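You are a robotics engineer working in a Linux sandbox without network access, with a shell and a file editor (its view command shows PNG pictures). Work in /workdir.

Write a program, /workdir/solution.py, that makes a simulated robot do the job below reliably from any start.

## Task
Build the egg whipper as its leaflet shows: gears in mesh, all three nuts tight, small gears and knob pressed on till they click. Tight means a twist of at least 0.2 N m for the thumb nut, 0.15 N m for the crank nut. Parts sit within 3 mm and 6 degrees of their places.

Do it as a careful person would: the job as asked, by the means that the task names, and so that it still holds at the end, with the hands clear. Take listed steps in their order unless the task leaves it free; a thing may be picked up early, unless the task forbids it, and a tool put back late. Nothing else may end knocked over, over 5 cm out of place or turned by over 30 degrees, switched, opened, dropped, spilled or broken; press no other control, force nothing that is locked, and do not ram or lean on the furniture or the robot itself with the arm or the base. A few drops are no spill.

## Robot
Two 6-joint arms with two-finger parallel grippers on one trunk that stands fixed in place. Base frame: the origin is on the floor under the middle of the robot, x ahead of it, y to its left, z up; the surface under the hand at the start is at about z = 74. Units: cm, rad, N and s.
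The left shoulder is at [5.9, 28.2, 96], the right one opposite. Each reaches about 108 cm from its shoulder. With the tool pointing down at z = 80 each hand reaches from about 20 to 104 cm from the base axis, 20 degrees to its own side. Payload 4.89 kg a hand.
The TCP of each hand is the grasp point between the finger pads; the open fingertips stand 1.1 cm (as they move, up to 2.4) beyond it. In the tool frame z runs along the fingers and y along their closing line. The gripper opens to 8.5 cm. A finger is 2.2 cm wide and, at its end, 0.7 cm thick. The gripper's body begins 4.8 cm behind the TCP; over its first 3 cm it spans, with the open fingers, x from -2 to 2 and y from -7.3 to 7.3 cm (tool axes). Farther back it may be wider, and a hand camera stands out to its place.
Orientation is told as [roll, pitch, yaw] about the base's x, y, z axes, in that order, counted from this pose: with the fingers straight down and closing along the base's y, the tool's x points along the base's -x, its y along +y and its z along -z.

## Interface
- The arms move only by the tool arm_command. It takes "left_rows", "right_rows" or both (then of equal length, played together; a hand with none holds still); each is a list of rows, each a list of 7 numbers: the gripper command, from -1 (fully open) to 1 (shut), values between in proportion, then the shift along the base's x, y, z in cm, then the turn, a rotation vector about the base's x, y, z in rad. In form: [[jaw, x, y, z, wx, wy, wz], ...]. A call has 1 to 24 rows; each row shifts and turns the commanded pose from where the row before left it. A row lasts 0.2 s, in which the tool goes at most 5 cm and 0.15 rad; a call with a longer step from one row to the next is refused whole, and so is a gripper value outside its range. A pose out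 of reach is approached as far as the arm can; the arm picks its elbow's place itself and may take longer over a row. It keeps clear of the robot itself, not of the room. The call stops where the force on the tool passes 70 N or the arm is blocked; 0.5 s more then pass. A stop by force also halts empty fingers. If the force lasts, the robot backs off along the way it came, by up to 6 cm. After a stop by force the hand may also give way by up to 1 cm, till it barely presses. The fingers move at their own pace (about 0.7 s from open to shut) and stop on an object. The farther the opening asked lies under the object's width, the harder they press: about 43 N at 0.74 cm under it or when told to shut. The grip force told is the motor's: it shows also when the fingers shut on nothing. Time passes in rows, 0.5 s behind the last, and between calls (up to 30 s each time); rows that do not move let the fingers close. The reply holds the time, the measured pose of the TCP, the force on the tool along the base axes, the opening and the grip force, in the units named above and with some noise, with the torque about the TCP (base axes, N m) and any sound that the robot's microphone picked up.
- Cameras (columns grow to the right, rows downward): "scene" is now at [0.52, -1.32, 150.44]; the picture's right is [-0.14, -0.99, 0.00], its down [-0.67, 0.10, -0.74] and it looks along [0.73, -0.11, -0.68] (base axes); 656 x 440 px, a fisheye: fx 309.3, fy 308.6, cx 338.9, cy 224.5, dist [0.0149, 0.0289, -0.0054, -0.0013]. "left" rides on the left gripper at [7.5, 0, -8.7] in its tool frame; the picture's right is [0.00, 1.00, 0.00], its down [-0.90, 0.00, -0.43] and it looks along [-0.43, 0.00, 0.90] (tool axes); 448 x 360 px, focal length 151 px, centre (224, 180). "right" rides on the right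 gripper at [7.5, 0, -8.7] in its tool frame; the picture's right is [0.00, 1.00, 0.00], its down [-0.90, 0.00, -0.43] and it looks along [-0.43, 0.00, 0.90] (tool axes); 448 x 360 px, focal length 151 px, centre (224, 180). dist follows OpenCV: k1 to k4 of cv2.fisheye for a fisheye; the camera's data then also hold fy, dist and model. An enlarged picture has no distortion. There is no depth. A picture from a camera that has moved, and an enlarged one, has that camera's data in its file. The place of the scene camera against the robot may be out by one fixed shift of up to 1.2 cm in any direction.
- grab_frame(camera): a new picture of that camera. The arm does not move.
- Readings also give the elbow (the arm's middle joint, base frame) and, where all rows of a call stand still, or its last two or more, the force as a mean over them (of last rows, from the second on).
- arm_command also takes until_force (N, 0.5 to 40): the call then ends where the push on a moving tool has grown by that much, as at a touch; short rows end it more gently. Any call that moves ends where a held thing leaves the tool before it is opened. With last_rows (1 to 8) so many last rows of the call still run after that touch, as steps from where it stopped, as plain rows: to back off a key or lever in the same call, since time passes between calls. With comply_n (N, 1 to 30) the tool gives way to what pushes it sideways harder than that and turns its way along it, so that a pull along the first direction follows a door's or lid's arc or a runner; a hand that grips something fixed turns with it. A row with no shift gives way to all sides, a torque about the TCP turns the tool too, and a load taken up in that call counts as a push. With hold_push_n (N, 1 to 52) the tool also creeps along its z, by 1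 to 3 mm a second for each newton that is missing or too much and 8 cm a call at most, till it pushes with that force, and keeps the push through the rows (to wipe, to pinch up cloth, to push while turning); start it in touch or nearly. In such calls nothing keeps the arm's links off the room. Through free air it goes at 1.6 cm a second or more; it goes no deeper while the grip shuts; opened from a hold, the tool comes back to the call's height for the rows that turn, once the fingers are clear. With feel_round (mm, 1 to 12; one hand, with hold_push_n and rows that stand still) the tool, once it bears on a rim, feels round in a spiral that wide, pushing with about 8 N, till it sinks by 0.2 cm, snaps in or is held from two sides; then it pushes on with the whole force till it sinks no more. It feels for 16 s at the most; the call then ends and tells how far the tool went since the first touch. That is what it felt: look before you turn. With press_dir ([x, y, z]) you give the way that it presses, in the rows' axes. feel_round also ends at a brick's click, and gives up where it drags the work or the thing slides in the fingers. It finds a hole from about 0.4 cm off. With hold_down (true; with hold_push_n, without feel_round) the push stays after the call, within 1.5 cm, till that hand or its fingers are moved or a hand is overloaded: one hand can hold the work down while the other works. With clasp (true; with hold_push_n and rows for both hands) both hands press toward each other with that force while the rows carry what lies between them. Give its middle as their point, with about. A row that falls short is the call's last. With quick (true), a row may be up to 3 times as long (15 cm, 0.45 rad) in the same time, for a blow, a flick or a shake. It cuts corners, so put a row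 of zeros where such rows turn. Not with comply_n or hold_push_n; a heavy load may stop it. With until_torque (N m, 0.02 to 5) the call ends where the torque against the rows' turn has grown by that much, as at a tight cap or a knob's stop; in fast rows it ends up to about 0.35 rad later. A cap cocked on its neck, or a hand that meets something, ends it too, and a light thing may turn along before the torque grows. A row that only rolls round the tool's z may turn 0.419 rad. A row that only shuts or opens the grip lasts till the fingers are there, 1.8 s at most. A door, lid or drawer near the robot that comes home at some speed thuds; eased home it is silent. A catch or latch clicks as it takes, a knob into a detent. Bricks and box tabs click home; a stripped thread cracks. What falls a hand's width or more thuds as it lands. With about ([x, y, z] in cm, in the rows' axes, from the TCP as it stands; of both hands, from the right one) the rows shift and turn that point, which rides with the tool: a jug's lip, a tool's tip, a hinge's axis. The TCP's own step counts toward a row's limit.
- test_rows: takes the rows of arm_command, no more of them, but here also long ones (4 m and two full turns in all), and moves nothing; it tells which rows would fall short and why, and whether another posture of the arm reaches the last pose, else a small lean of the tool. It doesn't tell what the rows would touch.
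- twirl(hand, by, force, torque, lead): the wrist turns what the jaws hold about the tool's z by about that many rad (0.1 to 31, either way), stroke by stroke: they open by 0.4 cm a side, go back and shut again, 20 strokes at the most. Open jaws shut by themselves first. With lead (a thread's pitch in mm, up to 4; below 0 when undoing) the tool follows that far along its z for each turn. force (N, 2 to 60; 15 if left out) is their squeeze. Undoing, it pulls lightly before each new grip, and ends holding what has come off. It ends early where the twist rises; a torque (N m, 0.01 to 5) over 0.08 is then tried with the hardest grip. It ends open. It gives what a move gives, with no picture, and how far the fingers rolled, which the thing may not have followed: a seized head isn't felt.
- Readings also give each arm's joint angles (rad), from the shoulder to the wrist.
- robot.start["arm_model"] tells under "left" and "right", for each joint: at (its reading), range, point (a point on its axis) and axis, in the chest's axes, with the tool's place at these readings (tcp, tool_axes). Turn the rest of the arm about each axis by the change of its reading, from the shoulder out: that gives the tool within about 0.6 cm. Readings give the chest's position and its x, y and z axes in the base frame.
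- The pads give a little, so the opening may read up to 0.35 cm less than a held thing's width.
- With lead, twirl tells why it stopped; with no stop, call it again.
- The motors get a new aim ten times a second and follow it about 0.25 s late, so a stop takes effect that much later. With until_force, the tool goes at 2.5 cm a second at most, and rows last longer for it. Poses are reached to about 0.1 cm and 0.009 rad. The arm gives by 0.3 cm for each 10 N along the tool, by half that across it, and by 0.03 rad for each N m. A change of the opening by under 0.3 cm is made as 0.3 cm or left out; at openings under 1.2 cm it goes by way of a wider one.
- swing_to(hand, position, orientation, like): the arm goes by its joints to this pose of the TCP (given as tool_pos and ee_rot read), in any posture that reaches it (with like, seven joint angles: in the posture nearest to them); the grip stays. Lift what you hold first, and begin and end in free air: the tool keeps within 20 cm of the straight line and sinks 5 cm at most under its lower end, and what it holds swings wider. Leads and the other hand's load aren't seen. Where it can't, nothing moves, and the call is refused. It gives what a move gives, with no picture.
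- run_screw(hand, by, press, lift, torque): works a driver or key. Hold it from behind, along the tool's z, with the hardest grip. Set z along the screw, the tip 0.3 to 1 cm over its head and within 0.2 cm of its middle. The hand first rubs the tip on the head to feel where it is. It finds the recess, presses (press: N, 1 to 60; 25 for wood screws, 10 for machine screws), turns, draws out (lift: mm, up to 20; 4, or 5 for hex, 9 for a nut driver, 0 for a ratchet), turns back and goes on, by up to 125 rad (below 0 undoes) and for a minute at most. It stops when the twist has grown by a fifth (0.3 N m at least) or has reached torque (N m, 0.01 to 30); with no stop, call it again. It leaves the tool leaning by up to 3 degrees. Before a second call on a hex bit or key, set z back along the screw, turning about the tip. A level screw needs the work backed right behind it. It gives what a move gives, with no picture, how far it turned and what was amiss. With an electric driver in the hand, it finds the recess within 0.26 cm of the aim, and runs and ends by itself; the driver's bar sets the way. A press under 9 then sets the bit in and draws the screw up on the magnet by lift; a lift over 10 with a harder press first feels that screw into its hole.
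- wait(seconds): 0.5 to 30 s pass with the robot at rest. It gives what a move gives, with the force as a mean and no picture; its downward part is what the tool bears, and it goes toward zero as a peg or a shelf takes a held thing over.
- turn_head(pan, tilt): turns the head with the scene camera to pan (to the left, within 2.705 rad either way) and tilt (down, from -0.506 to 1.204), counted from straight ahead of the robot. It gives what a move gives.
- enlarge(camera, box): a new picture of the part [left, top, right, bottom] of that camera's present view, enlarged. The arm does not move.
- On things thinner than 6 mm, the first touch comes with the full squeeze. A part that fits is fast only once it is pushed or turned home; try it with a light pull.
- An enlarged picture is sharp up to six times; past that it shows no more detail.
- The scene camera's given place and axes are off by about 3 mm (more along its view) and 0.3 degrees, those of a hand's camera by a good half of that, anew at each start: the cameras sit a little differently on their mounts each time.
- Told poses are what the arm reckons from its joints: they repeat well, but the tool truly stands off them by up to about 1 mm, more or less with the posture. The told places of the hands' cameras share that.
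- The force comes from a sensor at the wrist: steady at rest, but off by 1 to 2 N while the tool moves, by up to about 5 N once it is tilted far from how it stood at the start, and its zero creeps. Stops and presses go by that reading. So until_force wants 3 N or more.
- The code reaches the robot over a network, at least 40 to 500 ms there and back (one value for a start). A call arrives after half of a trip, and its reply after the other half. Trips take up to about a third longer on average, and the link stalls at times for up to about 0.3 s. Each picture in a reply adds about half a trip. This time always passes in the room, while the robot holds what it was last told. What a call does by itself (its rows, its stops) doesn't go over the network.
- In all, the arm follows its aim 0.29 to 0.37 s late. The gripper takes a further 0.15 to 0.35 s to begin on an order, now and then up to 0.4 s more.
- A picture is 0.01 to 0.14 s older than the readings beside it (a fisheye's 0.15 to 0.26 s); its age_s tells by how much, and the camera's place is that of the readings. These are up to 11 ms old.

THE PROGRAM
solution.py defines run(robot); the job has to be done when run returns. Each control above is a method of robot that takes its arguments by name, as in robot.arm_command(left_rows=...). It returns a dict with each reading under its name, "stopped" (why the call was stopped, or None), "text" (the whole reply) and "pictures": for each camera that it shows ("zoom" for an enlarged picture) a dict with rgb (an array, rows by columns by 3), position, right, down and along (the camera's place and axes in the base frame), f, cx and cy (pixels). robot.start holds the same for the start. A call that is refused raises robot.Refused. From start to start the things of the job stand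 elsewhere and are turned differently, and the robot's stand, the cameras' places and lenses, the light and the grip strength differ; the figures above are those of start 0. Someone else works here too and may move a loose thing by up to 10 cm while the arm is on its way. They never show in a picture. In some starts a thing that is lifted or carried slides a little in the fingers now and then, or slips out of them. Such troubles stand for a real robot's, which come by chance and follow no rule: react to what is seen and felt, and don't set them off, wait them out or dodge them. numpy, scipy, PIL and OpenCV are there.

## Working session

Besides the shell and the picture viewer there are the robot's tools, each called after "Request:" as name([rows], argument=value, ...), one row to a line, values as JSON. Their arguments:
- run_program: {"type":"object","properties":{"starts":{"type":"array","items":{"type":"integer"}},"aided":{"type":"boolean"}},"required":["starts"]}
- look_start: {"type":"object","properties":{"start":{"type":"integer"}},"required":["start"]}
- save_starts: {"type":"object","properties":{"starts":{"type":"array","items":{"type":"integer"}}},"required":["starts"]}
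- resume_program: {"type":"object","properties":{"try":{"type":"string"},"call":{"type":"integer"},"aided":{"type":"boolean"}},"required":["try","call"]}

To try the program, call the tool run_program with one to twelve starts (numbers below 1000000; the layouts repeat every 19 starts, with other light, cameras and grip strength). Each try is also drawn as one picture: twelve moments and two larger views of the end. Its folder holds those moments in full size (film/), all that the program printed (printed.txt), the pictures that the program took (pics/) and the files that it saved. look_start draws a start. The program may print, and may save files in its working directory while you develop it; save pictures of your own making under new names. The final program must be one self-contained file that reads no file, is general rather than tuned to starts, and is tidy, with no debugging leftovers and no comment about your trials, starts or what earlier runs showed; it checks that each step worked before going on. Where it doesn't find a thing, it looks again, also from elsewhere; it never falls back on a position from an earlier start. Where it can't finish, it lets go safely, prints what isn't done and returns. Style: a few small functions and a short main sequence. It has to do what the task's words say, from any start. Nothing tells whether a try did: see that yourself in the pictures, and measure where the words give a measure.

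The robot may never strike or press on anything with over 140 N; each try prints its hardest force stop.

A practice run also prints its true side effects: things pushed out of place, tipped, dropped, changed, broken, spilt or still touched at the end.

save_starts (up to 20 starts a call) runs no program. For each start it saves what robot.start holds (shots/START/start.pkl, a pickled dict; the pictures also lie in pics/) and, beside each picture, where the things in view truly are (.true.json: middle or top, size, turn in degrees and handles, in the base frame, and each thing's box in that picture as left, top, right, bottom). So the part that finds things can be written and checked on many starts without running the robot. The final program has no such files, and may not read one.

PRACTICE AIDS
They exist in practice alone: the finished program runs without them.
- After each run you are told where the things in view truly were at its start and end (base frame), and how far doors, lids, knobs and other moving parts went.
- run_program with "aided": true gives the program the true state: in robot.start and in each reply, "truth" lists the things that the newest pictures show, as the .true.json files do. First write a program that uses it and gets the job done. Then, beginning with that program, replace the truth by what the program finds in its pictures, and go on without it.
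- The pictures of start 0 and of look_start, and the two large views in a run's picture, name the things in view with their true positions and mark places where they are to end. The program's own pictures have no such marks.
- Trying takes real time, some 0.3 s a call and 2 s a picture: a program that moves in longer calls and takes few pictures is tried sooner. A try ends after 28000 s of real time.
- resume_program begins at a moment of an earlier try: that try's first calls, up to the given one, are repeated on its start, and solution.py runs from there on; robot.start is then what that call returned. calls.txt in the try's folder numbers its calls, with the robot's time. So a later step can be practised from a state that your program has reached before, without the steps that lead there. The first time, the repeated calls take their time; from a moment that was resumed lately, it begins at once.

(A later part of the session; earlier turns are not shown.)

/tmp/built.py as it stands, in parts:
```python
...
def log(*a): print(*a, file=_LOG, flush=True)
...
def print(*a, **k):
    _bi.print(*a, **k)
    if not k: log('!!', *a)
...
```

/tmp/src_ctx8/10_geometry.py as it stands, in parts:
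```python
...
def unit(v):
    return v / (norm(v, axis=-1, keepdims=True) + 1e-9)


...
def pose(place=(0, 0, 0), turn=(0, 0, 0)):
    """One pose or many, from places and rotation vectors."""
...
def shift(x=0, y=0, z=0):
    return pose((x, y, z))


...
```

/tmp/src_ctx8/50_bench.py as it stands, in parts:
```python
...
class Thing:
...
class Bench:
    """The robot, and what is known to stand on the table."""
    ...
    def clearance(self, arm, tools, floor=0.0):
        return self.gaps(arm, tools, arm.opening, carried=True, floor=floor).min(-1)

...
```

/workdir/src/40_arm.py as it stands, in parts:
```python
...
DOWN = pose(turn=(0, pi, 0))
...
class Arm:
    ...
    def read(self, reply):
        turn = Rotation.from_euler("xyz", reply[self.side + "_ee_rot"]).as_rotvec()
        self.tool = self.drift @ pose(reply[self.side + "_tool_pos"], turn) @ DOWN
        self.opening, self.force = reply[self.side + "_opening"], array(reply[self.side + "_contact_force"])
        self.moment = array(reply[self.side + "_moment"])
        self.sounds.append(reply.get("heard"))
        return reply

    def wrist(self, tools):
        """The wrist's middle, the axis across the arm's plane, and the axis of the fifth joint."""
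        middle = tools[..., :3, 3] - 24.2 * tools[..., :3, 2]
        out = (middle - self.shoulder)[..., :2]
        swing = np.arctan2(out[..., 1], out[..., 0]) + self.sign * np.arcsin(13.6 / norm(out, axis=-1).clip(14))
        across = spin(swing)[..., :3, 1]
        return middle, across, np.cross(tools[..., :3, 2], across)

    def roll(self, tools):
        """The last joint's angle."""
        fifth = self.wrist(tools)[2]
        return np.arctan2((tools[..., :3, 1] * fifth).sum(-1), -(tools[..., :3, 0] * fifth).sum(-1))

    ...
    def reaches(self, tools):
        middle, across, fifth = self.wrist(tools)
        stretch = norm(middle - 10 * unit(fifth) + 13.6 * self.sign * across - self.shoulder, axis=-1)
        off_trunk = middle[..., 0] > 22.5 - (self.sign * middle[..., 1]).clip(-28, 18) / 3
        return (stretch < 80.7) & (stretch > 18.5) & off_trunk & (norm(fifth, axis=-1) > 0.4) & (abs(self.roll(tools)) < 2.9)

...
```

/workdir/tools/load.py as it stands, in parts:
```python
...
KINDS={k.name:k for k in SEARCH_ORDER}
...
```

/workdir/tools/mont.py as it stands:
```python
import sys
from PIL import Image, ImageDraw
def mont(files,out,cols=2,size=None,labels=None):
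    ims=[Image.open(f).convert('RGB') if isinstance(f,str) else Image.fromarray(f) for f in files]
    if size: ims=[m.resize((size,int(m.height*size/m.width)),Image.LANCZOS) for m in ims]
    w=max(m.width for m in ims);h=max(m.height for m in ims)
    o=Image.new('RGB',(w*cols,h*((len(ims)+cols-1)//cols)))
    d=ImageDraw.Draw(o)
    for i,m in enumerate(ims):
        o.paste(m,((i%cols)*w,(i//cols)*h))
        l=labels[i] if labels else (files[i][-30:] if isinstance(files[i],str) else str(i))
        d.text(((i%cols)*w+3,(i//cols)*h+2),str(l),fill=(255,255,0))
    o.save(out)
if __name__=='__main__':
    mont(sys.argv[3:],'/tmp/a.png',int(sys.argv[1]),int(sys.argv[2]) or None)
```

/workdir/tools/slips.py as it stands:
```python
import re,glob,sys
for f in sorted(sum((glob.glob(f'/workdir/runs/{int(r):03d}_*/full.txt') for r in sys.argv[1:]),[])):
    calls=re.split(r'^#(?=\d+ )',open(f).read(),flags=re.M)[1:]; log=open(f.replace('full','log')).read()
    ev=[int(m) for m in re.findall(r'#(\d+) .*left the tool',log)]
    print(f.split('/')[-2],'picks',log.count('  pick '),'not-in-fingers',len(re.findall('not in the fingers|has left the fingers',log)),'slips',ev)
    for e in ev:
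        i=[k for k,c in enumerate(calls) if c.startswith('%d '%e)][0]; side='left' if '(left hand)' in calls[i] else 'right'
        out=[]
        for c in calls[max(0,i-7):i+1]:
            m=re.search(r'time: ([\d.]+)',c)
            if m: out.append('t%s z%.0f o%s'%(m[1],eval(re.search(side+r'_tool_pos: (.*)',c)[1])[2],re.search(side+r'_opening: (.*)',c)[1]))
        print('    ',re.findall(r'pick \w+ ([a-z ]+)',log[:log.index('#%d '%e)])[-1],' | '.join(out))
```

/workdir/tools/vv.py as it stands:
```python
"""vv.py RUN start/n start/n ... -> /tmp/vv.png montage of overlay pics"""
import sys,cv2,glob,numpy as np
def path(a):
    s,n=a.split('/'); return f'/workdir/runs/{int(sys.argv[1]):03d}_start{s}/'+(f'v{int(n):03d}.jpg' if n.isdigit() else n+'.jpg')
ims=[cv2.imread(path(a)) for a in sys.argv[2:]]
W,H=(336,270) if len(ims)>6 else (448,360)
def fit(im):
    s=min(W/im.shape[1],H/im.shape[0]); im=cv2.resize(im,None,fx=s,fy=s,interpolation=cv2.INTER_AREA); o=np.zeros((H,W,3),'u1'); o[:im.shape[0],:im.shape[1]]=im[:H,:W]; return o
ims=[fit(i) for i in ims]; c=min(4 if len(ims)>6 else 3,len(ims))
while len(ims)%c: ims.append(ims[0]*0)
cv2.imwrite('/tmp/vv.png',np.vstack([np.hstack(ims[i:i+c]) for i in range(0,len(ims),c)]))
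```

```bash
cd /workdir; python3 tools/slips.py 19 20 24 25 2>&1 | grep "^    " | sed -E 's/ +t.*\| (t[0-9.]+ z[0-9]+) o[0-9.]+ \| (t[0-9.]+ z[0-9]+) o([0-9.]+)$/ \1 -> \2 o\3/' | sort; echo; cat runs/0{19,20,24,25}_start*/log.txt | grep "  pick " | sed -E 's/  pick [a-z]+ ([a-z ]+) \[.*/\1/' | sort | uniq -c | tr '\n' ' '; echo; python3 - <<'E'
import re,glob,numpy as np
# in-hand slides: fits of the held thing with a large change
for f in sorted(glob.glob('/workdir/runs/0[12][0459]_start*/log.txt')):
    held=None
    for l in open(f):
        m=re.match(r'  pick \w+ ([a-z ]+) \[',l)
        if m: k=m[1]; held=None
        if l.startswith('  held'): held=k
        if l.startswith(('  left','  set down','!!')): held=None
        m=re.match(r'  (v\d+) fit ([a-z ]+) n=1 sup=([\d.]+) at \[.*?\] d=\[(.*?)\]',l)
        if m and m[2]==held and float(m[3])>.75:
            d=np.array(m[4].split(),float)
            if np.linalg.norm(d)>.22: print(f.split('/')[-2],m[1],held,m[3],d)
E
```

```text
     beater t148.2 z86 -> t150.8 z99 o0.0
     beater t200.3 z86 -> t204.2 z99 o1.04
     beater t220.1 z86 -> t222.2 z97 o0.0
     crank nut t797.8 z80 -> t799.4 z89 o0.0
     crank nut t805.6 z80 -> t807.5 z89 o0.0
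     crank nut t838.7 z80 -> t841.2 z87 o0.0
     knob t1167.9 z78 -> t1170.2 z80 o0.0
     small gear t201.0 z81 -> t203.6 z93 o0.0
     small gear t231.2 z80 -> t233.8 z93 o0.0
     small gear t264.1 z81 -> t266.0 z92 o0.0
     small gear t331.8 z81 -> t333.6 z94 o0.0
     strainer t1236.4 z77 -> t1238.1 z80 o4.29
 t917.1 z90 -> t919.2 z93 o0.0

     65 beater      28 bowl      24 bridge      23 crank      38 crank nut      27 deck      15 funnel      59 knob      25 large gear      50 sleeve      66 small gear      17 strainer      54 thumb nut 
019_start0 v091 bridge 0.96 [0.011 0.003 0.446]
019_start1 v096 bridge 0.93 [-0.07   0.008  0.458]
020_start2 v165 knob 0.78 [-0.08   0.002  0.353]
020_start3 v024 deck 0.91 [0.015 0.028 0.23 ]
020_start3 v026 deck 0.91 [-0.003  0.003  0.441]
020_start3 v173 knob 0.76 [-0.574 -0.027  0.551]
020_start5 v010 bowl 0.85 [-0.038  0.085  0.558]
020_start5 v174 funnel 0.94 [ 0.035 -0.015 -0.314]
020_start6 v039 beater 0.88 [ 0.015 -0.001  0.228]
024_start18 v011 bowl 0.82 [ 0.108 -0.037  0.305]
024_start3 v013 bowl 0.78 [0.097 0.138 0.548]
024_start3 v025 deck 0.94 [0.01  0.01  0.555]
024_start3 v055 small gear 0.82 [-0.334 -0.019  0.152]
024_start3 v059 small gear 0.85 [-0.268 -0.02   0.185]
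024_start3 v063 small gear 0.84 [-0.284 -0.016  0.177]
024_start8 v021 deck 0.94 [-0.025 -0.002  0.592]
025_start38 v011 bowl 0.77 [-0.042  0.007  0.267]
025_start38 v016 bowl 0.85 [-0.047  0.152 -0.161]
025_start38 v020 bowl 0.86 [-0.038  0.152 -0.158]
025_start39 v021 deck 0.97 [-0.018 -0.029  0.796]
025_start39 v185 knob 0.89 [-0.104 -0.04  -0.282]
025_start39 v203 strainer 0.93 [ 0.005 -0.003 -0.909]
025_start43 v011 bowl 0.90 [0.074 0.032 0.225]
025_start44 v033 deck 0.99 [0.044 0.01  0.315]
025_start45 v011 bowl 0.76 [0.031 0.005 0.223]
025_start45 v012 bowl 0.76 [ 0.082  0.26  -0.015]
025_start48 v062 small gear 0.80 [-0.201 -0.03   0.126]
025_start54 v015 bowl 0.83 [0.017 0.001 0.252]
025_start54 v124 thumb nut 0.96 [-0.076  0.007  0.277]
```

```bash
cd /workdir; awk '/-- step 4/,0' runs/025_start43/log.txt | grep -v " wait " | cut -c1-150 | sed -E 's/ d=\[[^]]*\]//; s/dyaw.*//' | head -70; grep -h "^stock" runs/025_start43/log.txt
```

```text
-- step 4 small gear call 137
  v046 fit small gear n=1 sup=1.00 at [ 51.789 -24.387  74.04 ] tilt=[-0. -0.] 
  pick right small gear [ 51.789 -24.387  74.04 ] tilt 0
  v047 fit small gear n=2 sup=0.80 at [ 51.795 -24.39   74.074] tilt=[-0.  0.] 
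  v048 fit small gear n=1 sup=0.84 at [ 51.773 -24.414  74.081] tilt=[ 0.003 -0.001] 
  held open=1.72
  #148 r307 arm_c {} z=92.22 F=[-0.1  0.9 -0.2] M=[-0.14 -0.01 -0.01] open=0.00 stopped in row 4 (right hand): the held thing left the tool; the comma
!! Trouble: the right arm stopped: stopped in row 4 (right hand): the held thing left the tool; the commanded pose is now the measured one.
-- step 4 small gear call 152
  v049 fit small gear n=1 sup=0.31 at [ 48.661 -21.753  76.175] tilt=[-0.918  0.239] 
  v050 fit small gear n=1 sup=0.09 at [ 47.31  -21.156  76.181] tilt=[ 0.721 -0.617] 
  v051 fit small gear n=1 sup=0.63 at [ 46.168 -19.944  73.999] tilt=[ 0. -0.] 
  v052 fit small gear n=1 sup=0.58 at [ 45.628 -20.117  76.181] tilt=[-0.725 -0.612] 
  v053 fit small gear n=1 sup=0.43 at [ 45.1   -21.156  76.184] tilt=[0.752 0.579] 
  v054 fit small gear n=1 sup=0.63 at [ 46.21  -19.998  75.592] tilt=[-0.  0.] 
  pick right small gear [ 46.168 -19.944  73.999] tilt 0
  v055 fit small gear n=2 sup=0.00 at [ 46.188 -19.975  73.999] tilt=[ 0. -0.] 
  v056 fit small gear n=1 sup=0.00 at [ 46.168 -19.944  73.999] tilt=[ 0. -0.] 
!! Trouble: the small gear has moved.
-- step 4 small gear call 164
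  v057 fit small gear n=1 sup=0.51 at [ 46.185 -20.031  74.005] tilt=[ 0. -0.] 
  v058 fit small gear n=1 sup=0.51 at [ 46.37  -18.874  76.18 ] tilt=[-0.118 -0.942] 
  v059 fit small gear n=1 sup=0.50 at [ 45.762 -18.792  76.176] tilt=[0.149 0.937] 
  v060 fit small gear n=1 sup=0.63 at [ 46.182 -19.884  75.615] tilt=[-0.  0.] 
  v061 overview
  pick right small gear [ 46.182 -19.884  75.615] tilt 49
  v062 fit small gear n=2 sup=0.43 at [ 46.216 -19.975  75.581] tilt=[0. 0.] 
  v063 fit small gear n=1 sup=0.43 at [ 46.209 -19.99   75.588] tilt=[0. 0.] 
!! Trouble: the small gear has moved.
-- step 4 small gear call 181
  v064 fit small gear n=1 sup=0.51 at [ 46.249 -19.954  73.998] tilt=[-0.  0.] 
  v065 fit small gear n=1 sup=0.68 at [ 46.201 -19.964  75.607] tilt=[-0. -0.] 
  v066 overview
  pick right small gear [ 46.201 -19.964  75.607] tilt 49
  v067 fit small gear n=2 sup=0.33 at [ 46.198 -19.964  75.61 ] tilt=[-0. -0.] 
  v068 fit small gear n=1 sup=0.32 at [ 46.182 -19.888  75.655] tilt=[-0. -0.] 
!! Trouble: the small gear has moved.
-- step 4 small gear call 197
  v069 fit small gear n=1 sup=0.55 at [ 46.189 -19.851  74.001] tilt=[0. 0.] 
  v070 fit small gear n=1 sup=0.66 at [ 46.196 -19.974  75.608] tilt=[-0.  0.] 
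  v071 overview
  pick right small gear [ 46.196 -19.974  75.608] tilt 49
  v072 fit small gear n=2 sup=0.27 at [ 46.195 -19.974  75.625] tilt=[0. 0.] 
  v073 fit small gear n=1 sup=0.29 at [ 46.022 -20.11   75.619] tilt=[-0.  0.] 
!! Trouble: the small gear has moved.
-- step 4 small gear call 213
  v074 fit small gear n=1 sup=0.55 at [ 46.218 -19.832  73.996] tilt=[-0. -0.] 
  v075 fit small gear n=1 sup=0.65 at [ 46.22  -19.963  75.619] tilt=[-0.  0.] 
  v076 overview
  pick right small gear [ 46.22  -19.963  75.619] tilt 49
  v077 fit small gear n=2 sup=0.45 at [ 46.223 -19.963  75.626] tilt=[-0.  0.] 
  v078 fit small gear n=1 sup=0.43 at [ 46.184 -19.992  75.643] tilt=[-0. -0.] 
  v079 fit small gear n=1 sup=0.15 at [ 46.235 -19.956  75.682] tilt=[-0.003 -0.001] 
  v080 fit small gear n=1 sup=0.51 at [ 46.242 -19.632  76.008] tilt=[0.001 0.002] 
  v081 fit small gear n=1 sup=0.56 at [ 46.036 -19.908  75.338] tilt=[ 0.003 -0.009] 
  v082 fit small gear n=1 sup=0.64 at [ 45.82  -19.785  75.309] tilt=[-0.076 -0.084] 
  held open=4.76
  v083 fit small gear n=1 sup=0.47 at [ 46.215 -19.612  79.018] tilt=[0.001 0.002] 
  v084 fit small gear n=1 sup=0.57 at [ 46.265 -19.256  78.968] tilt=[ 0.001 -0.01 ] 
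  v085 fit small gear n=1 sup=0.68 at [ 46.364 -19.436  78.947] tilt=[-0.077 -0.043] 
  v086 fit small gear n=1 sup=0.71 at [ 45.946 -20.349  78.36 ] tilt=[-0.043 -0.084] 
  v087 fit small gear n=1 sup=0.56 at [ 45.821 -36.25   78.154] tilt=[-0.824 -0.471] 
  v088 fit small gear n=1 sup=0.44 at [ 46.524 -35.744  78.397] tilt=[-0.826 -0.477] 
  v089 fit small gear n=1 sup=0.56 at [ 45.779 -36.29   78.026] tilt=[-0.828 -0.458] 
  v090 fit small gear n=1 sup=0.48 at [ 46.533 -35.814  78.249] tilt=[-0.848 -0.465] 
  #237 r470 arm_c {'until_force': 5.0} z=77.94 F=[-0.5 -1.  -0.7] M=[-0.16  0.25 -0.02] open=4.76 stopped in row 13 (right hand): FORCE 
  set down at [ 45.744 -36.35   76.18 ] axis [-0.82  -0.477  0.315]
  v091 fit small gear n=1 sup=0.54 at [ 48.755 -33.334  73.991] tilt=[-0.  0.] 
  v092 fit small gear n=1 sup=0.83 at [ 48.744 -33.344  75.648] tilt=[-0.  0.] 
  v093 fit small gear n=1 sup=0.06 at [ 45.813 -36.476  76.18 ] tilt=[-0.804 -0.505] 
stock rack(77,-37) beater(63,-26) beater(74,-51) base(46,-10) deck(63,11) bridge(74,10) large gear(81,-21) small gear(52,-24) small gear(55,-52) funnel(80,-45) bowl(62,-38) leaflet(89,-14) egg tray(69,-62) strainer(87,-52) crank(69,-16) thumb nut(49,3) thumb nut(95,14) sleeve(51,28) sleeve(75,30) crank nut(89,24) knob(63,30) head [0.565 0.101]
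```

```bash
cd /workdir; python3 tools/vv.py 25 43/51 43/54 43/55 43/60 43/62 43/65 43/77 43/82 43/86 43/87 43/92 43/61; awk '/-- step 4/,0' runs/025_start43/log.txt | grep -v " wait " | cut -c1-150 | sed -E 's/ d=\[[^]]*\]//; s/dyaw.*//' | tail -n +71 | head -30
```

```text
  v094 overview
  pick right small gear [ 48.744 -33.344  75.648] tilt 49
  v095 fit small gear n=2 sup=0.75 at [ 48.745 -33.355  75.572] tilt=[-0.  0.] 
  v096 fit small gear n=1 sup=0.81 at [ 48.756 -33.363  75.639] tilt=[ 0.007 -0.001] 
  held open=4.76
  v097 fit small gear n=1 sup=0.83 at [ 48.743 -33.351  78.659] tilt=[0.008 0.   ] 
!! Trouble: the right arm finds no clear way.
  #265 r535 arm_c {'until_force': 5.0} z=76.36 F=[-2.2  0.6  2.9] M=[-0.27 -0.07 -0.26] open=4.76 stopped in row 12 (right hand): FORCE 
  #266 r537 arm_c {'until_force': 5.0} z=76.36 F=[-2.7  0.5  2.8] M=[-0.24 -0.13 -0.28] open=4.76 stopped in row 3 (right hand): FORCE 
!! Not mounted: small gear, small gear, large gear, sleeve, sleeve, bridge, thumb nut, thumb nut, crank, crank nut, knob, funnel, strainer.
END cpu 53 real 541
```

View /tmp/vv.png

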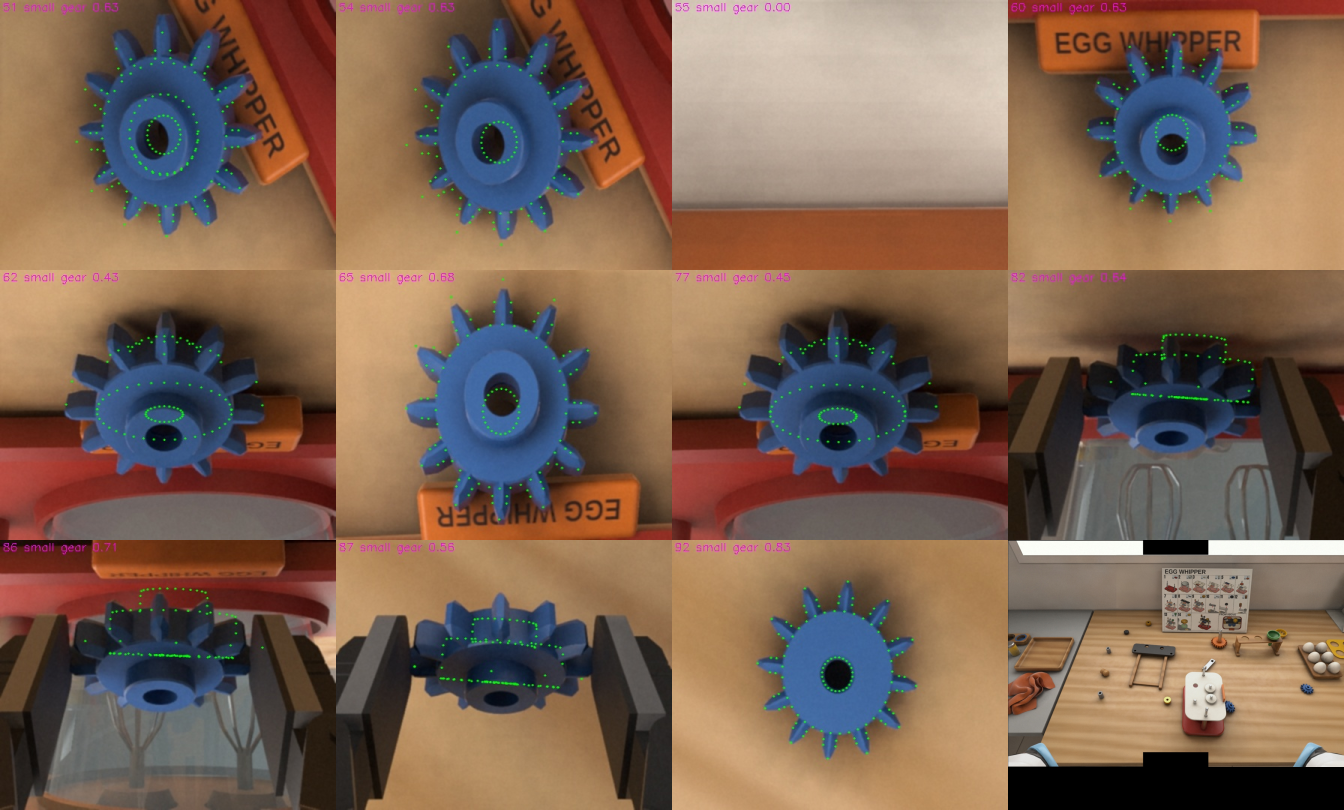

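```bash
cd /workdir; cat > tools/lg.sh <<'E'
#!/bin/bash
# lg.sh RUN START FROM_PATTERN N [skip]
awk "/$3/,0" /workdir/runs/$(printf %03d $1)_start$2/log.txt | grep -v " wait " | sed -E 's/ d=\[[^]]*\]//; s/ dyaw.*//; s/ +/ /g; s/ n=1//; s/\[ /[/g; s/(\.[0-9]{2})[0-9]/\1/g; s/ M=\[[^]]*\]//; s/; the commanded pose is now.*//; s/ fit / /; s/sup=//' | cut -c1-${6:-130} | tail -n +${5:-1} | head -$4
E
chmod +x tools/lg.sh; tools/lg.sh 25 45 "-- step 2" 75 6; grep -h ^stock runs/025_start45/log.txt | cut -c1-200
```

```text
 held open=3.47
 #83 r197 arm_c {} z=99.00 F=[0.3 0.1 1. ] open=0.00 stopped in row 7 (right hand): the held thing left the tool
!! Trouble: the right arm stopped: stopped in row 7 (right hand): the held thing left the tool
-- step 2 beater call 87
 v031 beater 0.23 at [80.54 -28.09 74.00] tilt=[-0. 0.]
 v032 beater 0.36 at [81.05 -27.43 74.80] tilt=[0.00 -0.00]
 v033 beater 0.66 at [84.64 -22.82 75.11] tilt=[-0.34 -0.93]
 v034 beater 0.50 at [79.90 -35.62 75.11] tilt=[0.38 0.91]
 v035 overview
 pick right beater [84.64 -22.82 75.11] tilt 32
 v036 beater n=2 0.41 at [84.62 -22.82 75.10] tilt=[-0.34 -0.93]
 v037 beater 0.41 at [84.62 -22.96 75.05] tilt=[-0.32 -0.94]
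!! Trouble: the beater has moved.
-- step 2 beater call 106
 v038 beater 0.35 at [84.89 -25.55 73.99] tilt=[-0.00 -0.00]
 v039 beater 0.52 at [84.83 -25.65 74.8 ] tilt=[-0. 0.]
 v040 beater 0.51 at [87.13 -32.26 75.11] tilt=[-0.11 0.98]
 v041 beater 0.40 at [85.36 -18.91 75.12 ] tilt=[0.09 -0.99 ]
 v042 beater 0.74 at [78.90 -18.53 75.11] tilt=[0.99 -0.06]
 v043 beater 0.58 at [92.40 -18.56 75.12] tilt=[-0.99 -0.00]
 v044 overview
!! Trouble: the beater cannot be gripped where it lies.
-- step 2 beater call 126
 v045 beater 0.33 at [84.48 -23.41 74.8 ] tilt=[-0. 0.]
 v046 beater 0.58 at [77.97 -18.12 75.11] tilt=[0.99 0.00]
 v047 beater 0.36 at [90.73 -18.64 75.10] tilt=[-0.99 -0.00]
 v048 beater 0.57 at [77.96 -18.02 75.12 ] tilt=[0.99 -0.01]
 v049 beater 0.33 at [90.72 -18.33 75.11] tilt=[-0.99 -0.01]
 v050 beater 1.00 at [37.05 -37.69 73.92] tilt=[0. -0.]
 v051 beater 0.72 at [36.93 -37.71 74.80] tilt=[-0. -0.]
 v052 beater 0.40 at [39.62 -31.07 75.11] tilt=[-0.38 -0.91]
 v053 beater 0.31 at [35.12 -42.61 75.11] tilt=[0.33 0.93]
 pick right beater [37.05 -37.69 73.92] tilt 0
 v054 beater n=2 0.95 at [37.05 -37.70 73.90] tilt=[0. -0.]
 v055 beater 0.94 at [37.02 -37.67 73.90] tilt=[0.00 0.00]
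 held open=3.51
 #148 r297 arm_c {} z=97.27 F=[0.7 -0.2 0.5] open=0.00 stopped in row 4 (right hand): the held thing left the tool
!! Trouble: the right arm stopped: stopped in row 4 (right hand): the held thing left the tool
-- step 2 beater call 152
 v056 beater 1.00 at [37.05 -37.84 73.91] tilt=[0. -0.]
 v057 beater 0.68 at [36.94 -37.85 74.80] tilt=[-0. -0.]
 v058 beater 0.26 at [31.68 -37.03 75.12 ] tilt=[0.99 -0.08]
 v059 beater 0.31 at [46.10 -38.35 75.11] tilt=[-0.99 0.05]
 pick right beater [37.05 -37.84 73.91] tilt 0
 v060 beater n=2 0.96 at [37.05 -37.85 73.92] tilt=[0. -0.]
 v061 beater 0.90 at [37.04 -37.81 73.93 ] tilt=[0.00 -0.00]
 held open=3.51
 v062 deck 0.98 at [52.66 -5.67 83.21] tilt=[0. 0.]
 v063 deck 1.00 at [52.68 -5.70 83.21] tilt=[0. 0.]
 v064 beater 0.90 at [57.39 -10.16 86.71 ] tilt=[0.00 -0.00]
 v065 beater 0.85 at [54.48 -3.41 84.84] tilt=[-0.00 -0.00]
 lined [0.02 0.00] [3.98 -3.84 -0.46]
 #172 r332 arm_c {'until_force': 6.0} z=86.83 F=[-0.3 0.1 1.1] open=3.51 
 #173 r334 arm_c {'until_force': 6.0} z=86.17 F=[-0.4 0.3 2. ] open=3.51 stopped in row 4 (right hand): FORCE 
 left [-0.04 0.01 -0.05] True
 v066 beater 0.95 at [54.44 -3.43 77.16] tilt=[-0.00 -0.00]
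 TRUE beater W [-2.04 -2.12 7.58] yaw -129.0 tilt 0 [77.3, 85.8]
== s02 done: call 176 t=256.8 real=338
-- step 3 beater call 176
 v067 overview
 v068 beater 0.14 at [21.75 38.09 73.99] tilt=[-0. -0.]
 v069 beater 0.14 at [21.76 38.23 74.80] tilt=[-0.00 -0. ]
 v070 beater 0.25 at [29.40 44.79 75.11] tilt=[-0.99 0.01]
 v071 beater 0.23 at [14.95 44.23 75.11] tilt=[0.99 0.02]
 v072 beater 0.00 at [20.78 46.84 73.99] tilt=[-0. -0.]
 v073 beater 0.00 at [20.78 46.67 74.8 ] tilt=[0. 0.]
 v074 beater 0.23 at [29.42 41.31 75.11] tilt=[-0.99 0.01]
 v075 beater 0.20 at [14.95 41.12 75.11] tilt=[0.99 -0.02]
 v076 beater 0.30 at [21.75 -38.32 73.99] tilt=[-0.00 -0. ]
 v077 beater 0.30 at [21.78 -38.40 74.80] tilt=[-0.00 -0. ]
 v078 beater 0.34 at [29.46 -42.86 75.11] tilt=[-0.99 -0.02]
 v079 beater 0.32 at [15.02 -42.39 75.11] tilt=[0.99 -0.00]
 v080 beater 0.23 at [20.82 -46.05 73.99] tilt=[-0. 0.]
 v081 beater 0.24 at [20.79 -45.67 74.80] tilt=[0. 0.]
 v082 beater 0.22 at [27.21 -42.41 75.11] tilt=[-0.94 0.32]
stock rack(72,-28) beater(83,-30) beater(37,-37) base(53,-6) deck(38,24) bridge(64,22) large gear(74,-9) small gear(64,-24) small gear(62,-41) funnel(80,-48) bowl(47,-24) leaflet(85,-5) egg tray(64,-5
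```

```bash
cd /workdir; python3 tools/vv.py 25 45/33 45/36 45/40 45/42 45/35 45/68  48/75 48/76 48/77 48/78 48/79 48/80; tools/lg.sh 25 48 "-- step 6" 14; tools/lg.sh 25 52 "-- step 3" 26
```

```text
-- step 6 large gear call 196
 v079 large gear 0.82 at [81.25 -10.44 74.04] tilt=[0. -0.]
 pick right large gear [81.25 -10.44 74.04] tilt 0
 v080 large gear n=2 0.82 at [81.25 -10.44 74.04] tilt=[-0.00 -0.00]
 v081 large gear 0.77 at [81.24 -10.49 74.02] tilt=[-0.00 -0.00]
 v082 large gear 0.76 at [81.25 -10.49 74.05] tilt=[-0.00 -0.00]
 v083 large gear 0.76 at [81.24 -10.5 74.06 ] tilt=[-0.00 -0.00]
 v084 large gear 0.63 at [81.49 -10.65 74.30] tilt=[-0.18 0.10]
 held open=0.52
 v085 deck 0.97 at [64.62 -5.34 83.21] tilt=[0. -0.]
 v086 deck 0.97 at [64.61 -5.32 83.21] tilt=[0. -0.]
 v087 small gear 0.93 at [62.43 -3.41 84.56] tilt=[-0. -0.]
!! Trouble: the large gear is not in the fingers.
-- step 6 large gear call 214
-- step 3 beater call 105
 v037 overview
 v038 beater 0.57 at [75.14 -49.40 73.98] tilt=[0. -0.]
 v039 beater 0.33 at [75.03 -49.17 74.8 ] tilt=[-0. -0.]
 v040 beater 0.55 at [75.15 -49.40 73.98] tilt=[0. -0.]
 v041 beater 0.30 at [75.06 -53.95 74.78] tilt=[-0. -0.00]
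 v042 beater 0.63 at [75.00 -55.00 73.97] tilt=[-0. 0.]
 v043 beater 0.49 at [74.95 -50.61 74.79] tilt=[-0. 0.]
 pick right beater [75.00 -55.00 73.97] tilt 0
 v044 beater n=2 0.18 at [75.00 -55.00 73.96] tilt=[-0. 0.]
 v045 beater 0.20 at [74.97 -55.21 73.97] tilt=[-0. -0.]
!! Trouble: the beater has moved.
-- step 3 beater call 140
 v046 beater 0.67 at [74.89 -55.37 73.96] tilt=[0. -0.]
 v047 beater 0.43 at [74.8 -55.22 74.79] tilt=[0. -0.]
 pick right beater [74.89 -55.37 73.96] tilt 0
 v048 beater n=2 0.16 at [74.90 -55.37 73.96] tilt=[0. -0.]
 v049 beater 0.22 at [74.82 -55.45 73.99] tilt=[-0. -0.]
!! Trouble: the beater has moved.
-- step 3 beater call 148
 v050 beater 0.68 at [74.85 -55.44 73.97 ] tilt=[-0. -0.]
 pick right beater [74.85 -55.44 73.97 ] tilt 0
 v051 beater n=2 0.17 at [74.85 -55.44 73.96] tilt=[-0. -0.]
 v052 beater 0.17 at [74.85 -55.50 73.98] tilt=[-0. -0.]
!! Trouble: the beater has moved.
-- step 3 beater call 155
```

View /tmp/vv.png

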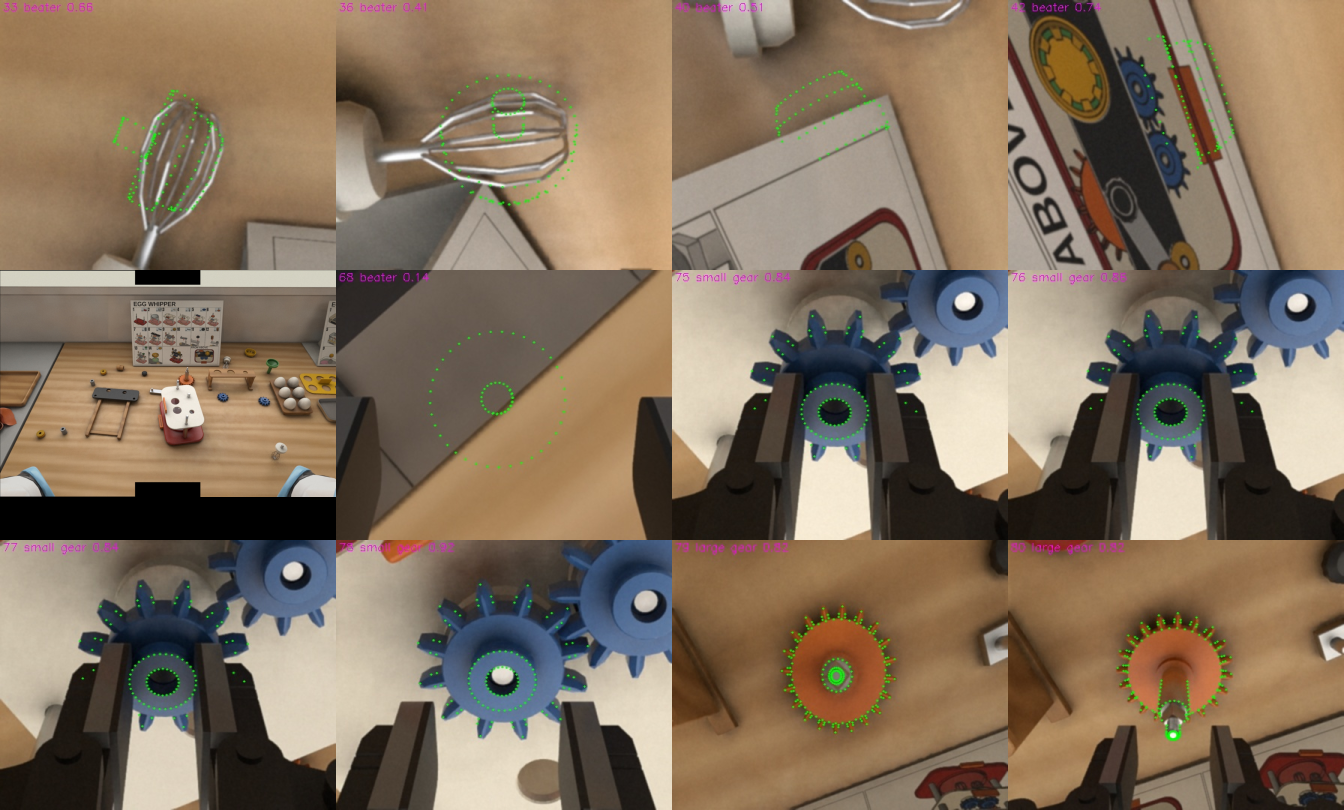

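```bash
cd /workdir; cat tools/drop2.py; tools/lg.sh 25 39 "-- step 16" 40 1 150; tools/lg.sh 25 38 "-- step 13" 30 4
```

```text
def _truth(b, kind, near):
    T = [t for t in b.robot.truth if t['name'] == _TRUE.get(kind.name, kind.name)]
    T.sort(key=lambda t: norm(array(t['centre'][:2]) - near[:2]))
    return [(t['centre'], t.get('tilt')) for t in T[:1]]
_inspect = inspect
def inspect(b, arm, thing, tool):
    v = _inspect(b, arm, thing, tool)
    log('  INSPECT', thing.kind.name, v is not None, thing.pose[:3, 3], 'tilt %.0f' % np.degrees(np.arccos(thing.pose[2, 2].clip(-1, 1))), 'TRUE', _truth(b, thing.kind, thing.middle)); return v
def _drop(b, kind, n, dice):
    seats = _base(b).pose @ shift(0, 0, 16) @ ANY_TURN; upright = kind in (SMALL_GEAR, THUMB_NUT, CRANK_NUT, KNOB)
    arm = persist(b, fetch, kind, seats, upright); thing = arm.load
    spots = array(bare_places(b, 3)[:8]); spots = spots[(abs(spots[:, 1, 3]) < 36) & (spots[:, 0, 3] > 38)][:3]
    tilt = dice.choice([.8, 1.0]) if kind not in (DECK, BRIDGE) else 0.1
    goals = (spots[:, None] @ shift(z=9) @ ANY_TURN[::2] @ pose(turn=(0, tilt, 0)))[:, :, None] @ ANY_TURN[::2]
    seat = best_seat(b, arm, goals.reshape(-1, 4, 4)); b.travel(arm, seat @ inv(arm.hold))
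    arm.open_to(kind.grip.width + 1.0); log('DROP', n, kind.name, 'at', seat[:3, 3]); free_hands(b)
    hide = [t for t in b.all(kind) if t is not thing]
    for t in hide: t.mounted = True
    try:
        arm = persist(b, fetch, kind, seats, upright); check_hold(arm)
        log('RECOVERED', n, kind.name, _truth(b, kind, arm.load.middle), 'call', b.robot.n); free_hands(b)
    finally:
        for t in hide: t.mounted = False
def run(robot):
    b = Bench(_Robot(robot)); take_stock(b); dice = np.random.default_rng(int(abs(b.things[0].pose[0, 3]) * 1000))
    for n, kind in enumerate(_DROPS):
        try: _drop(b, kind, n, dice)
        except (Trouble, robot.Refused) as e:
            log('FAILED', kind.name, e)
            try: free_hands(b)
            except Exception as e: log('FREE', e)
        except Exception: log(_tb.format_exc())
    log('END cpu %.0f real %.0f' % (_tm.process_time(), _tm.time() - _T0))
_DROPS = [SLEEVE, THUMB_NUT, CRANK_NUT, FUNNEL, BEATER, SMALL_GEAR, STRAINER, THUMB_NUT, CRANK_NUT, SMALL_GEAR]
-- step 16 strainer call 462
 v197 strainer 1.00 at [90.29 -52.37 73.98] tilt=[0. 0.]
 pick right strainer [90.29 -52.37 73.98] tilt 0
 v198 strainer n=2 1.00 at [90.30 -52.37 74.02] tilt=[-0. 0.]
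 v199 strainer 0.93 at [90.29 -52.37 74.02] tilt=[-0. 0.00]
 held open=5.32
 v200 bridge 1.00 at [52.37 -1.97 86.42] tilt=[0. 0.]
 v201 funnel 1.00 at [50.53 2.35 82.89] tilt=[-0. 0.]
 v202 strainer 0.48 at [55.86 7.37 92.68] tilt=[-0.00 0.00]
 v203 strainer 0.93 at [55.85 7.36 93.58] tilt=[-0.00 0.00]
 v204 strainer 0.94 at [50.56 2.33 90.56] tilt=[0.00 -0.00]
 lined [0.03 -0.02] [3.67 1.57 1.73 ]
 #479 r1728 arm_c {'until_force': 6.0} z=91.52 F=[-0.1 1.3 1.3] open=5.28 stopped in row 7 (right hand): FORCE 
 #480 r1732 arm_c {'until_force': 6.0} z=91.52 F=[-0.1 1.5 1.9] open=5.28 stopped in row 3 (right hand): FORCE 
 #481 r1744 arm_c {'hold_push_n': 8, 'press_dir': [0, 0, -1]} z=91.50 F=[-1.7 -0.3 9.6] open=5.28 
 #482 r1797 arm_c {'hold_push_n': 8, 'press_dir': [0, 0, -1], 'feel_round': 3} z=91.44 F=[0. 1.8 7.1] open=5.28 [('the right tool went since the first
 #483 r1820 arm_c {'hold_push_n': 8, 'press_dir': [0, 0, -1], 'feel_round': 3} z=91.49 F=[-2.5 2.8 8.1] open=5.28 [('the right tool went since the fir
 left [0.38 0.75 1.51] False
 v205 bridge 1.00 at [52.39 -1.98 86.42] tilt=[0. 0.]
 v206 funnel 1.00 at [50.61 2.29 82.85] tilt=[0. 0.]
 v207 strainer 0.94 at [56.02 7.33 92.23] tilt=[0.00 -0.00]
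 v208 strainer 0.95 at [50.66 2.25 90.51] tilt=[-0.00 0.00]
 lined [0.04 -0.03] [-3.42 -0.88 1.00]
 #491 r1830 arm_c {'until_force': 6.0} z=91.52 F=[0. 1.6 1.8] open=5.28 stopped in row 7 (right hand): FORCE 
 #492 r1833 arm_c {'until_force': 6.0} z=91.51 F=[0. 1.4 2. ] open=5.28 stopped in row 3 (right hand): FORCE 
 #493 r1842 arm_c {'hold_push_n': 8, 'press_dir': [0, 0, -1]} z=91.50 F=[-0.8 0.5 7.8] open=5.28 
 #494 r1884 arm_c {'hold_push_n': 8, 'press_dir': [0, 0, -1], 'feel_round': 3} z=91.41 F=[0.8 0.8 7.9] open=5.28 [('the right tool went since the firs
 #495 r1924 arm_c {'hold_push_n': 8, 'press_dir': [0, 0, -1], 'feel_round': 3} z=91.37 F=[-3.5 2.3 7.9] open=5.28 [('the right tool went since the fir
 left [-0.34 -0.38 1.61] False
 v209 bridge 0.98 at [52.37 -1.96 86.42] tilt=[0. 0.]
 v210 funnel 1.00 at [50.49 2.32 82.84] tilt=[-0. 0.]
 v211 strainer 0.94 at [56.17 7.32 92.26] tilt=[-0.00 0.00]
 v212 strainer 0.94 at [50.48 2.29 90.52] tilt=[0. 0.00]
 lined [-0.00 -0.02] [-1.43 0.37 0.31]
 #503 r1933 arm_c {'until_force': 6.0} z=91.50 F=[0. 1.5 1.8] open=5.28 stopped in row 6 (right hand): FORCE 
 #504 r1936 arm_c {'until_force': 6.0} z=91.50 F=[0. 1.4 1.8] open=5.28 stopped in row 3 (right hand): FORCE 
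 #505 r1943 arm_c {'hold_push_n': 8, 'press_dir': [0, 0, -1]} z=91.49 F=[-1.2 1.1 7.7] open=5.28 
 #506 r1982 arm_c {'hold_push_n': 8, 'press_dir': [0, 0, -1], 'feel_round': 3} z=91.37 F=[3.4 2.1 7.1] open=5.28 [('the right tool went since the firs
 #507 r2018 arm_c {'hold_push_n': 8, 'press_dir': [0, 0, -1], 'feel_round': 3} z=91.43 F=[-1.1 6.8 6.9] open=5.28 [('the right tool went since the fir
 left [0.21 -0.00 1.53] False
 pick left crank nut [89.08 22.61 73.98] tilt 11
 v154 crank nut n=2 1.00 at [89.07 22.61 74.02] tilt=[0. -0.]
 v155 crank nut 0.92 at [89.09 22.61 74.05] tilt=[-0.00 -0.00]
 held open=2.41
 v156 crank nut 1.00 at [89.11 22.62 77.05] tilt=[-0.00 -0.00]
 #351 r1237 arm_c {} z=87.00 F=[1. 0. -0.2] open=0.00 stopped in row 7 (left hand): the held thing left the tool
!! Trouble: the left arm stopped: stopped in row 7 (left hand): the held thing left the tool
-- step 13 crank nut call 355
 v157 crank nut 0.00 at [89.37 43.26 75.21 ] tilt=[-0.56 0.82]
 v158 crank nut 0.00 at [88.46 44.58 75.21 ] tilt=[0.56 -0.82]
 v159 overview
 v160 crank nut 0.02 at [35.42 -34.22 75.21 ] tilt=[-0.77 0.63]
 v161 crank nut 0.01 at [34.17 -33.23 75.21 ] tilt=[0.78 -0.62]
 v162 crank nut 0.00 at [34.91 35.41 75.21 ] tilt=[-0.78 -0.62]
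 v163 crank nut 0.00 at [33.67 34.41 75.21 ] tilt=[0.78 0.62]
 v164 crank nut 0.42 at [65.01 54.90 75.21] tilt=[0.01 1. ]
 v165 crank nut 0.35 at [65.05 56.37 75.21] tilt=[-0.06 -0.99]
 v166 crank nut 0.38 at [61.43 54.95 75.20] tilt=[-0.00 1. ]
 v167 crank nut 0.44 at [62.30 56.39 75.22 ] tilt=[0.00 -1. ]
 v168 crank nut 0.39 at [65.59 54.95 75.20] tilt=[0.10 0.99]
 v169 crank nut 0.52 at [65.67 55.98 75.20] tilt=[-0.00 -1. ]
 v170 crank nut 0.46 at [83.61 54.91 75.20] tilt=[-0.00 1. ]
 v171 crank nut 0.40 at [83.56 56.48 75.20] tilt=[0.05 -0.99]
 v172 crank nut 0.37 at [42.69 56.41 75.20] tilt=[-0.00 -1. ]
 v173 crank nut 0.37 at [42.48 54.93 75.20] tilt=[-0.06 0.99]
 v174 crank nut 0.40 at [43.48 54.87 75.21 ] tilt=[-0.00 1. ]
 v175 crank nut 0.42 at [43.41 56.41 75.19] tilt=[0.02 -1. ]
 v176 crank nut 0.11 at [41.47 55.57 73.98] tilt=[0. 0.]
 v177 crank nut 0.42 at [42.44 54.88 75.20] tilt=[-0.00 1. ]
 v178 crank nut 0.36 at [42.47 55.92 75.21 ] tilt=[-0.00 -1. ]
```

```bash
cd /workdir; cat /tmp/stuck.py | head -20; grep -A9 "^#26[0-9] arm_c" runs/025_start43/full.txt | grep -E "^#|right_tool_pos|right_ee|right_joint" | head -8; tail -22 runs/025_start43/full.txt | grep -E "^#|right_(tool|ee|joint)"; cat runs/02[045]_start*/log.txt | grep "pick .* beater" | awk '{print substr($6,1,4)}' | sort | uniq -c | tr '\n' ' '
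```

```text
exec(open('/workdir/tools/load.py').read())
import re
class R:
    start={s+k:v for s,p in(('left',[38,53,112]),('right',[54,-27,108])) for k,v in (('_tool_pos',p),('_ee_rot',[0,0,0]),('_opening',8.5),('_contact_force',[0,0,0]),('_moment',[0,0,0]))}
st=pickle.load(open('runs/022_start11/state_cal.pkl','rb')); b=Bench(R); b.area=st['area']
b.things=[Thing(KINDS[n],p,m) for n,p,m in st['things']]
blk=[x for x in open('runs/022_start11/full.txt').read().split('\n#') if x.startswith('440 ')][0]
g=lambda k: eval(re.search(k+r': (\[.*?\])',blk).group(1))
a=b.arms[1]; a.tool=a.aim=pose(g('right_tool_pos'),Rotation.from_euler('xyz',g('right_ee_rot')).as_rotvec())@DOWN; a.opening=5.35
f=b.all(FUNNEL)[0]; f.kind=TUMBLED['funnel']; f.pose=ff(22,11,67)[5]; a.load=f; a.hold=inv(a.tool)@f.pose
print(a.tool, a.roll(a.tool))
for h in range(0,30,3):
    T=(shift(z=h)@a.tool)[None]; c,r=a.body(T,5.35)
    out=[]
    for t in b.things:
        if t is f: continue
        d=(distance(moved(inv(t.pose),c),t.kind.blocks)-r).min()
        if d<4: out.append('%s %.1f'%(t.kind.name,d))
    print(h,a.reaches(T),b.clearance(a,T),out)
#261 arm_command time: 429.7
right_tool_pos: [47.77, -34.76, 79.37]
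#265 arm_command time: 438.9
right_tool_pos: [47.83, -34.78, 76.36]
#266 arm_command time: 440.2
right_tool_pos: [47.82, -34.78, 76.36]
#267 arm_command time: 441.8
#268 arm_command time: 443.2
#268 arm_command time: 443.2
right_tool_pos: [47.79, -34.73, 79.31]
right_ee_rot: [0.0, -0.847, 0.916]
right_joint angles: [-0.667, 0.429, 0.0, 2.69, 3.105, 0.724, -1.59]
      1 -13.       1 -15.       1 -17.       3 -18.       3 -20.       1 -22.       3 -24.       5 -25.       1 -26.       2 -27.       2 -28.       2 -30.       5 -32.       1 -34.       1 -35.       3 -37.       1 -39.       1 -41.       3 -42.       1 -44.       2 -45.       2 -51.       1 -53.       1 -54.       3 -55.       5 73.9 
```

```bash
cd /workdir; cat runs/0{19,20,24,25}_start*/log.txt | grep "pick .* beater" | sed -E 's/.* (7[3-6]\.[0-9]).*\] tilt.*/\1/' | sort | uniq -c | tr '\n' ' '; cat >> tools/load.py <<'E'
class R:
    start={s+k:v for s,p in(('left',[38,53,112]),('right',[38,-53,112])) for k,v in (('_tool_pos',p),('_ee_rot',[0,0,0]),('_opening',8.5),('_contact_force',[0,0,0]),('_moment',[0,0,0]))}
def bench_of(run,s,state='cal'):
    st=pickle.load(open(f'/workdir/runs/{run:03d}_start{s}/state_{state}.pkl','rb')); b=Bench(R); b.area=st['area']
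    b.things=[Thing(KINDS[n],p,m) for n,p,m in st['things']]; return b
def told(p,r): return pose(p,Rotation.from_euler('xyz',r).as_rotvec())@DOWN
E
OMP_NUM_THREADS=1 python3 - <<'E'
exec(open('tools/load.py').read())
b=bench_of(25,43,'s03'); a=b.arms[1]; a.tool=a.aim=told([47.79, -34.73, 79.31],[0.0, -0.847, 0.916]); a.opening=5.7
for h in range(0,36,3):
    T=(shift(z=h)@a.tool)[None]; middle,across,fifth=a.wrist(T)
    print(h,a.reaches(T),b.clearance(a,T),middle,norm(middle - 10 * unit(fifth) + 13.6 * a.sign * across - a.shoulder, axis=-1),norm(fifth),a.roll(T))
E
grep -n "range" -A0 start0/*.txt 2>/dev/null | head -2; python3 -c "
import pickle;s=pickle.load(open('/workdir/shots/0/start.pkl','rb'))
m=s['arm_model']['right']
for j in (m['joints'] if 'joints' in m else m.items()): print(j)"
```

```text
      1 73.8      59 73.9       1 74.7       4 75.1 0 [False] [3.387] [[ 36.747 -49.113  95.336]] [18.486] 0.6623723036228811 [-1.598]
3 [ True] [6.387] [[ 36.747 -49.113  98.336]] [18.654] 0.6623723036228811 [-1.598]
6 [ True] [9.387] [[ 36.747 -49.113 101.336]] [19.293] 0.6623723036228811 [-1.598]
9 [ True] [12.387] [[ 36.747 -49.113 104.336]] [20.358] 0.6623723036228811 [-1.598]
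12 [ True] [15.387] [[ 36.747 -49.113 107.336]] [21.788] 0.6623723036228811 [-1.598]
15 [ True] [18.387] [[ 36.747 -49.113 110.336]] [23.515] 0.6623723036228811 [-1.598]
18 [ True] [21.387] [[ 36.747 -49.113 113.336]] [25.479] 0.6623723036228811 [-1.598]
21 [ True] [24.387] [[ 36.747 -49.113 116.336]] [27.63] 0.6623723036228811 [-1.598]
24 [ True] [27.353] [[ 36.747 -49.113 119.336]] [29.928] 0.6623723036228811 [-1.598]
27 [ True] [30.2] [[ 36.747 -49.113 122.336]] [32.341] 0.6623723036228811 [-1.598]
30 [ True] [33.073] [[ 36.747 -49.113 125.336]] [34.845] 0.6623723036228811 [-1.598]
33 [ True] [35.967] [[ 36.747 -49.113 128.336]] [37.422] 0.6623723036228811 [-1.598]
('at', [0.02321, -0.01361, 0.0, 1.74847, 1.73625, 1.57027, 0.02234])
('range', [[-2.96706, 2.96706], [-1.65806, 1.95477], [0.0, 0.0], [0.03491, 2.86234], [-1.15192, 4.76475], [-2.96706, 2.96706], [-3.05433, 3.05433]])
('point', [[6.0, -42.0, 0.0], [5.68, -28.2, 0.0], [5.68, -28.2, 0.0], [5.41, -41.31, 42.5], [44.07, -40.42, 36.09], [43.77, -27.72, 36.09], [53.78, -27.49, 26.1]])
('axis', [[0.0, 0.0, 1.0], [-0.0231, 0.9997, 0.0], [0.0, 0.0, 0.0], [-0.0231, 0.9997, 0.0], [0.0231, -0.9997, 0.0], [-0.9997, -0.0231, -0.0013], [0.0013, 0.0005, -1.0]])
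('slides', [False, False, False, False, False, False, False])
('tcp', [53.8, -27.48, 11.9])
('tool_axes', [[-1.0, -0.0008, -0.0013], [-0.0008, 1.0, 0.0005], [0.0013, 0.0005, -1.0]])
```

```bash
cd /workdir; awk '/^#46[2-9] |^#47[0-9] /{printf "\n%s %s ", $1,$2} /^#48/{exit} /^#46[2-9] /{f=1} f&&/^right_tool_pos|^right_opening/{printf "%s ",$0}' runs/025_start39/full.txt | grep -v enlarge | sed 's/right_//g'; echo; tools/lg.sh 25 39 "-- step 16" 24 41 150; python3 tools/vv.py 25 39/199 39/202 39/203
```

```text
!! Trouble: the strainer does not go in.
 v213 overview
 v214 strainer 0.48 at [37.87 -52.94 110.04] tilt=[0.00 -0.00]
 v215 strainer 0.94 at [37.86 -52.95 110.27 ] tilt=[0.00 -0.00]
 v216 strainer 0.94 at [47.01 -36.93 75.96] tilt=[0.00 0.00]
 #523 r2036 arm_c {'until_force': 5.0} z=76.10 F=[0.2 1.5 1.3] open=5.28 stopped in row 10 (right hand): FORCE 
 #524 r2037 arm_c {'until_force': 5.0} z=76.10 F=[0.6 1.7 1.5] open=5.28 stopped in row 3 (right hand): FORCE 
 set down at [47.02 -37.05 74. ] axis [0. 0. 1.]
-- step 16 strainer call 526
 v217 strainer 1.00 at [47.04 -37.03 73.98] tilt=[0. -0.]
 v218 strainer 1.00 at [47.06 -37.03 73.96] tilt=[0. 0.]
 pick right strainer [47.06 -37.03 73.96] tilt 0
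 v219 strainer n=2 1.00 at [47.05 -37.04 73.99] tilt=[-0. 0.]
 v220 strainer 0.94 at [47.06 -36.99 74.01] tilt=[-0.00 -0.00]
 held open=5.28
 v221 bridge 0.98 at [52.42 -1.98 86.42] tilt=[0. 0.]
 v222 funnel 1.00 at [50.61 2.17 82.83] tilt=[-0. 0.]
 v223 strainer 0.96 at [57.89 3.94 92.53] tilt=[0.00 -0. ]
 v224 strainer 0.94 at [50.55 2.15 90.57] tilt=[-0.00 -0.00]
 v225 strainer 0.94 at [50.69 2.18 90.49 ] tilt=[0.00 -0.00]
 v226 strainer 0.94 at [50.57 2.18 90.52 ] tilt=[0.00 -0.00]
 lined [-0.03 0.00] [1.60 4.81 2.72]
 #548 r2061 arm_c {'until_force': 6.0} z=91.51 F=[0.2 1.6 1.1] open=5.28 stopped in row 9 (right hand): FORCE 
 left [-0.06 -0.00 -0.04] True
```

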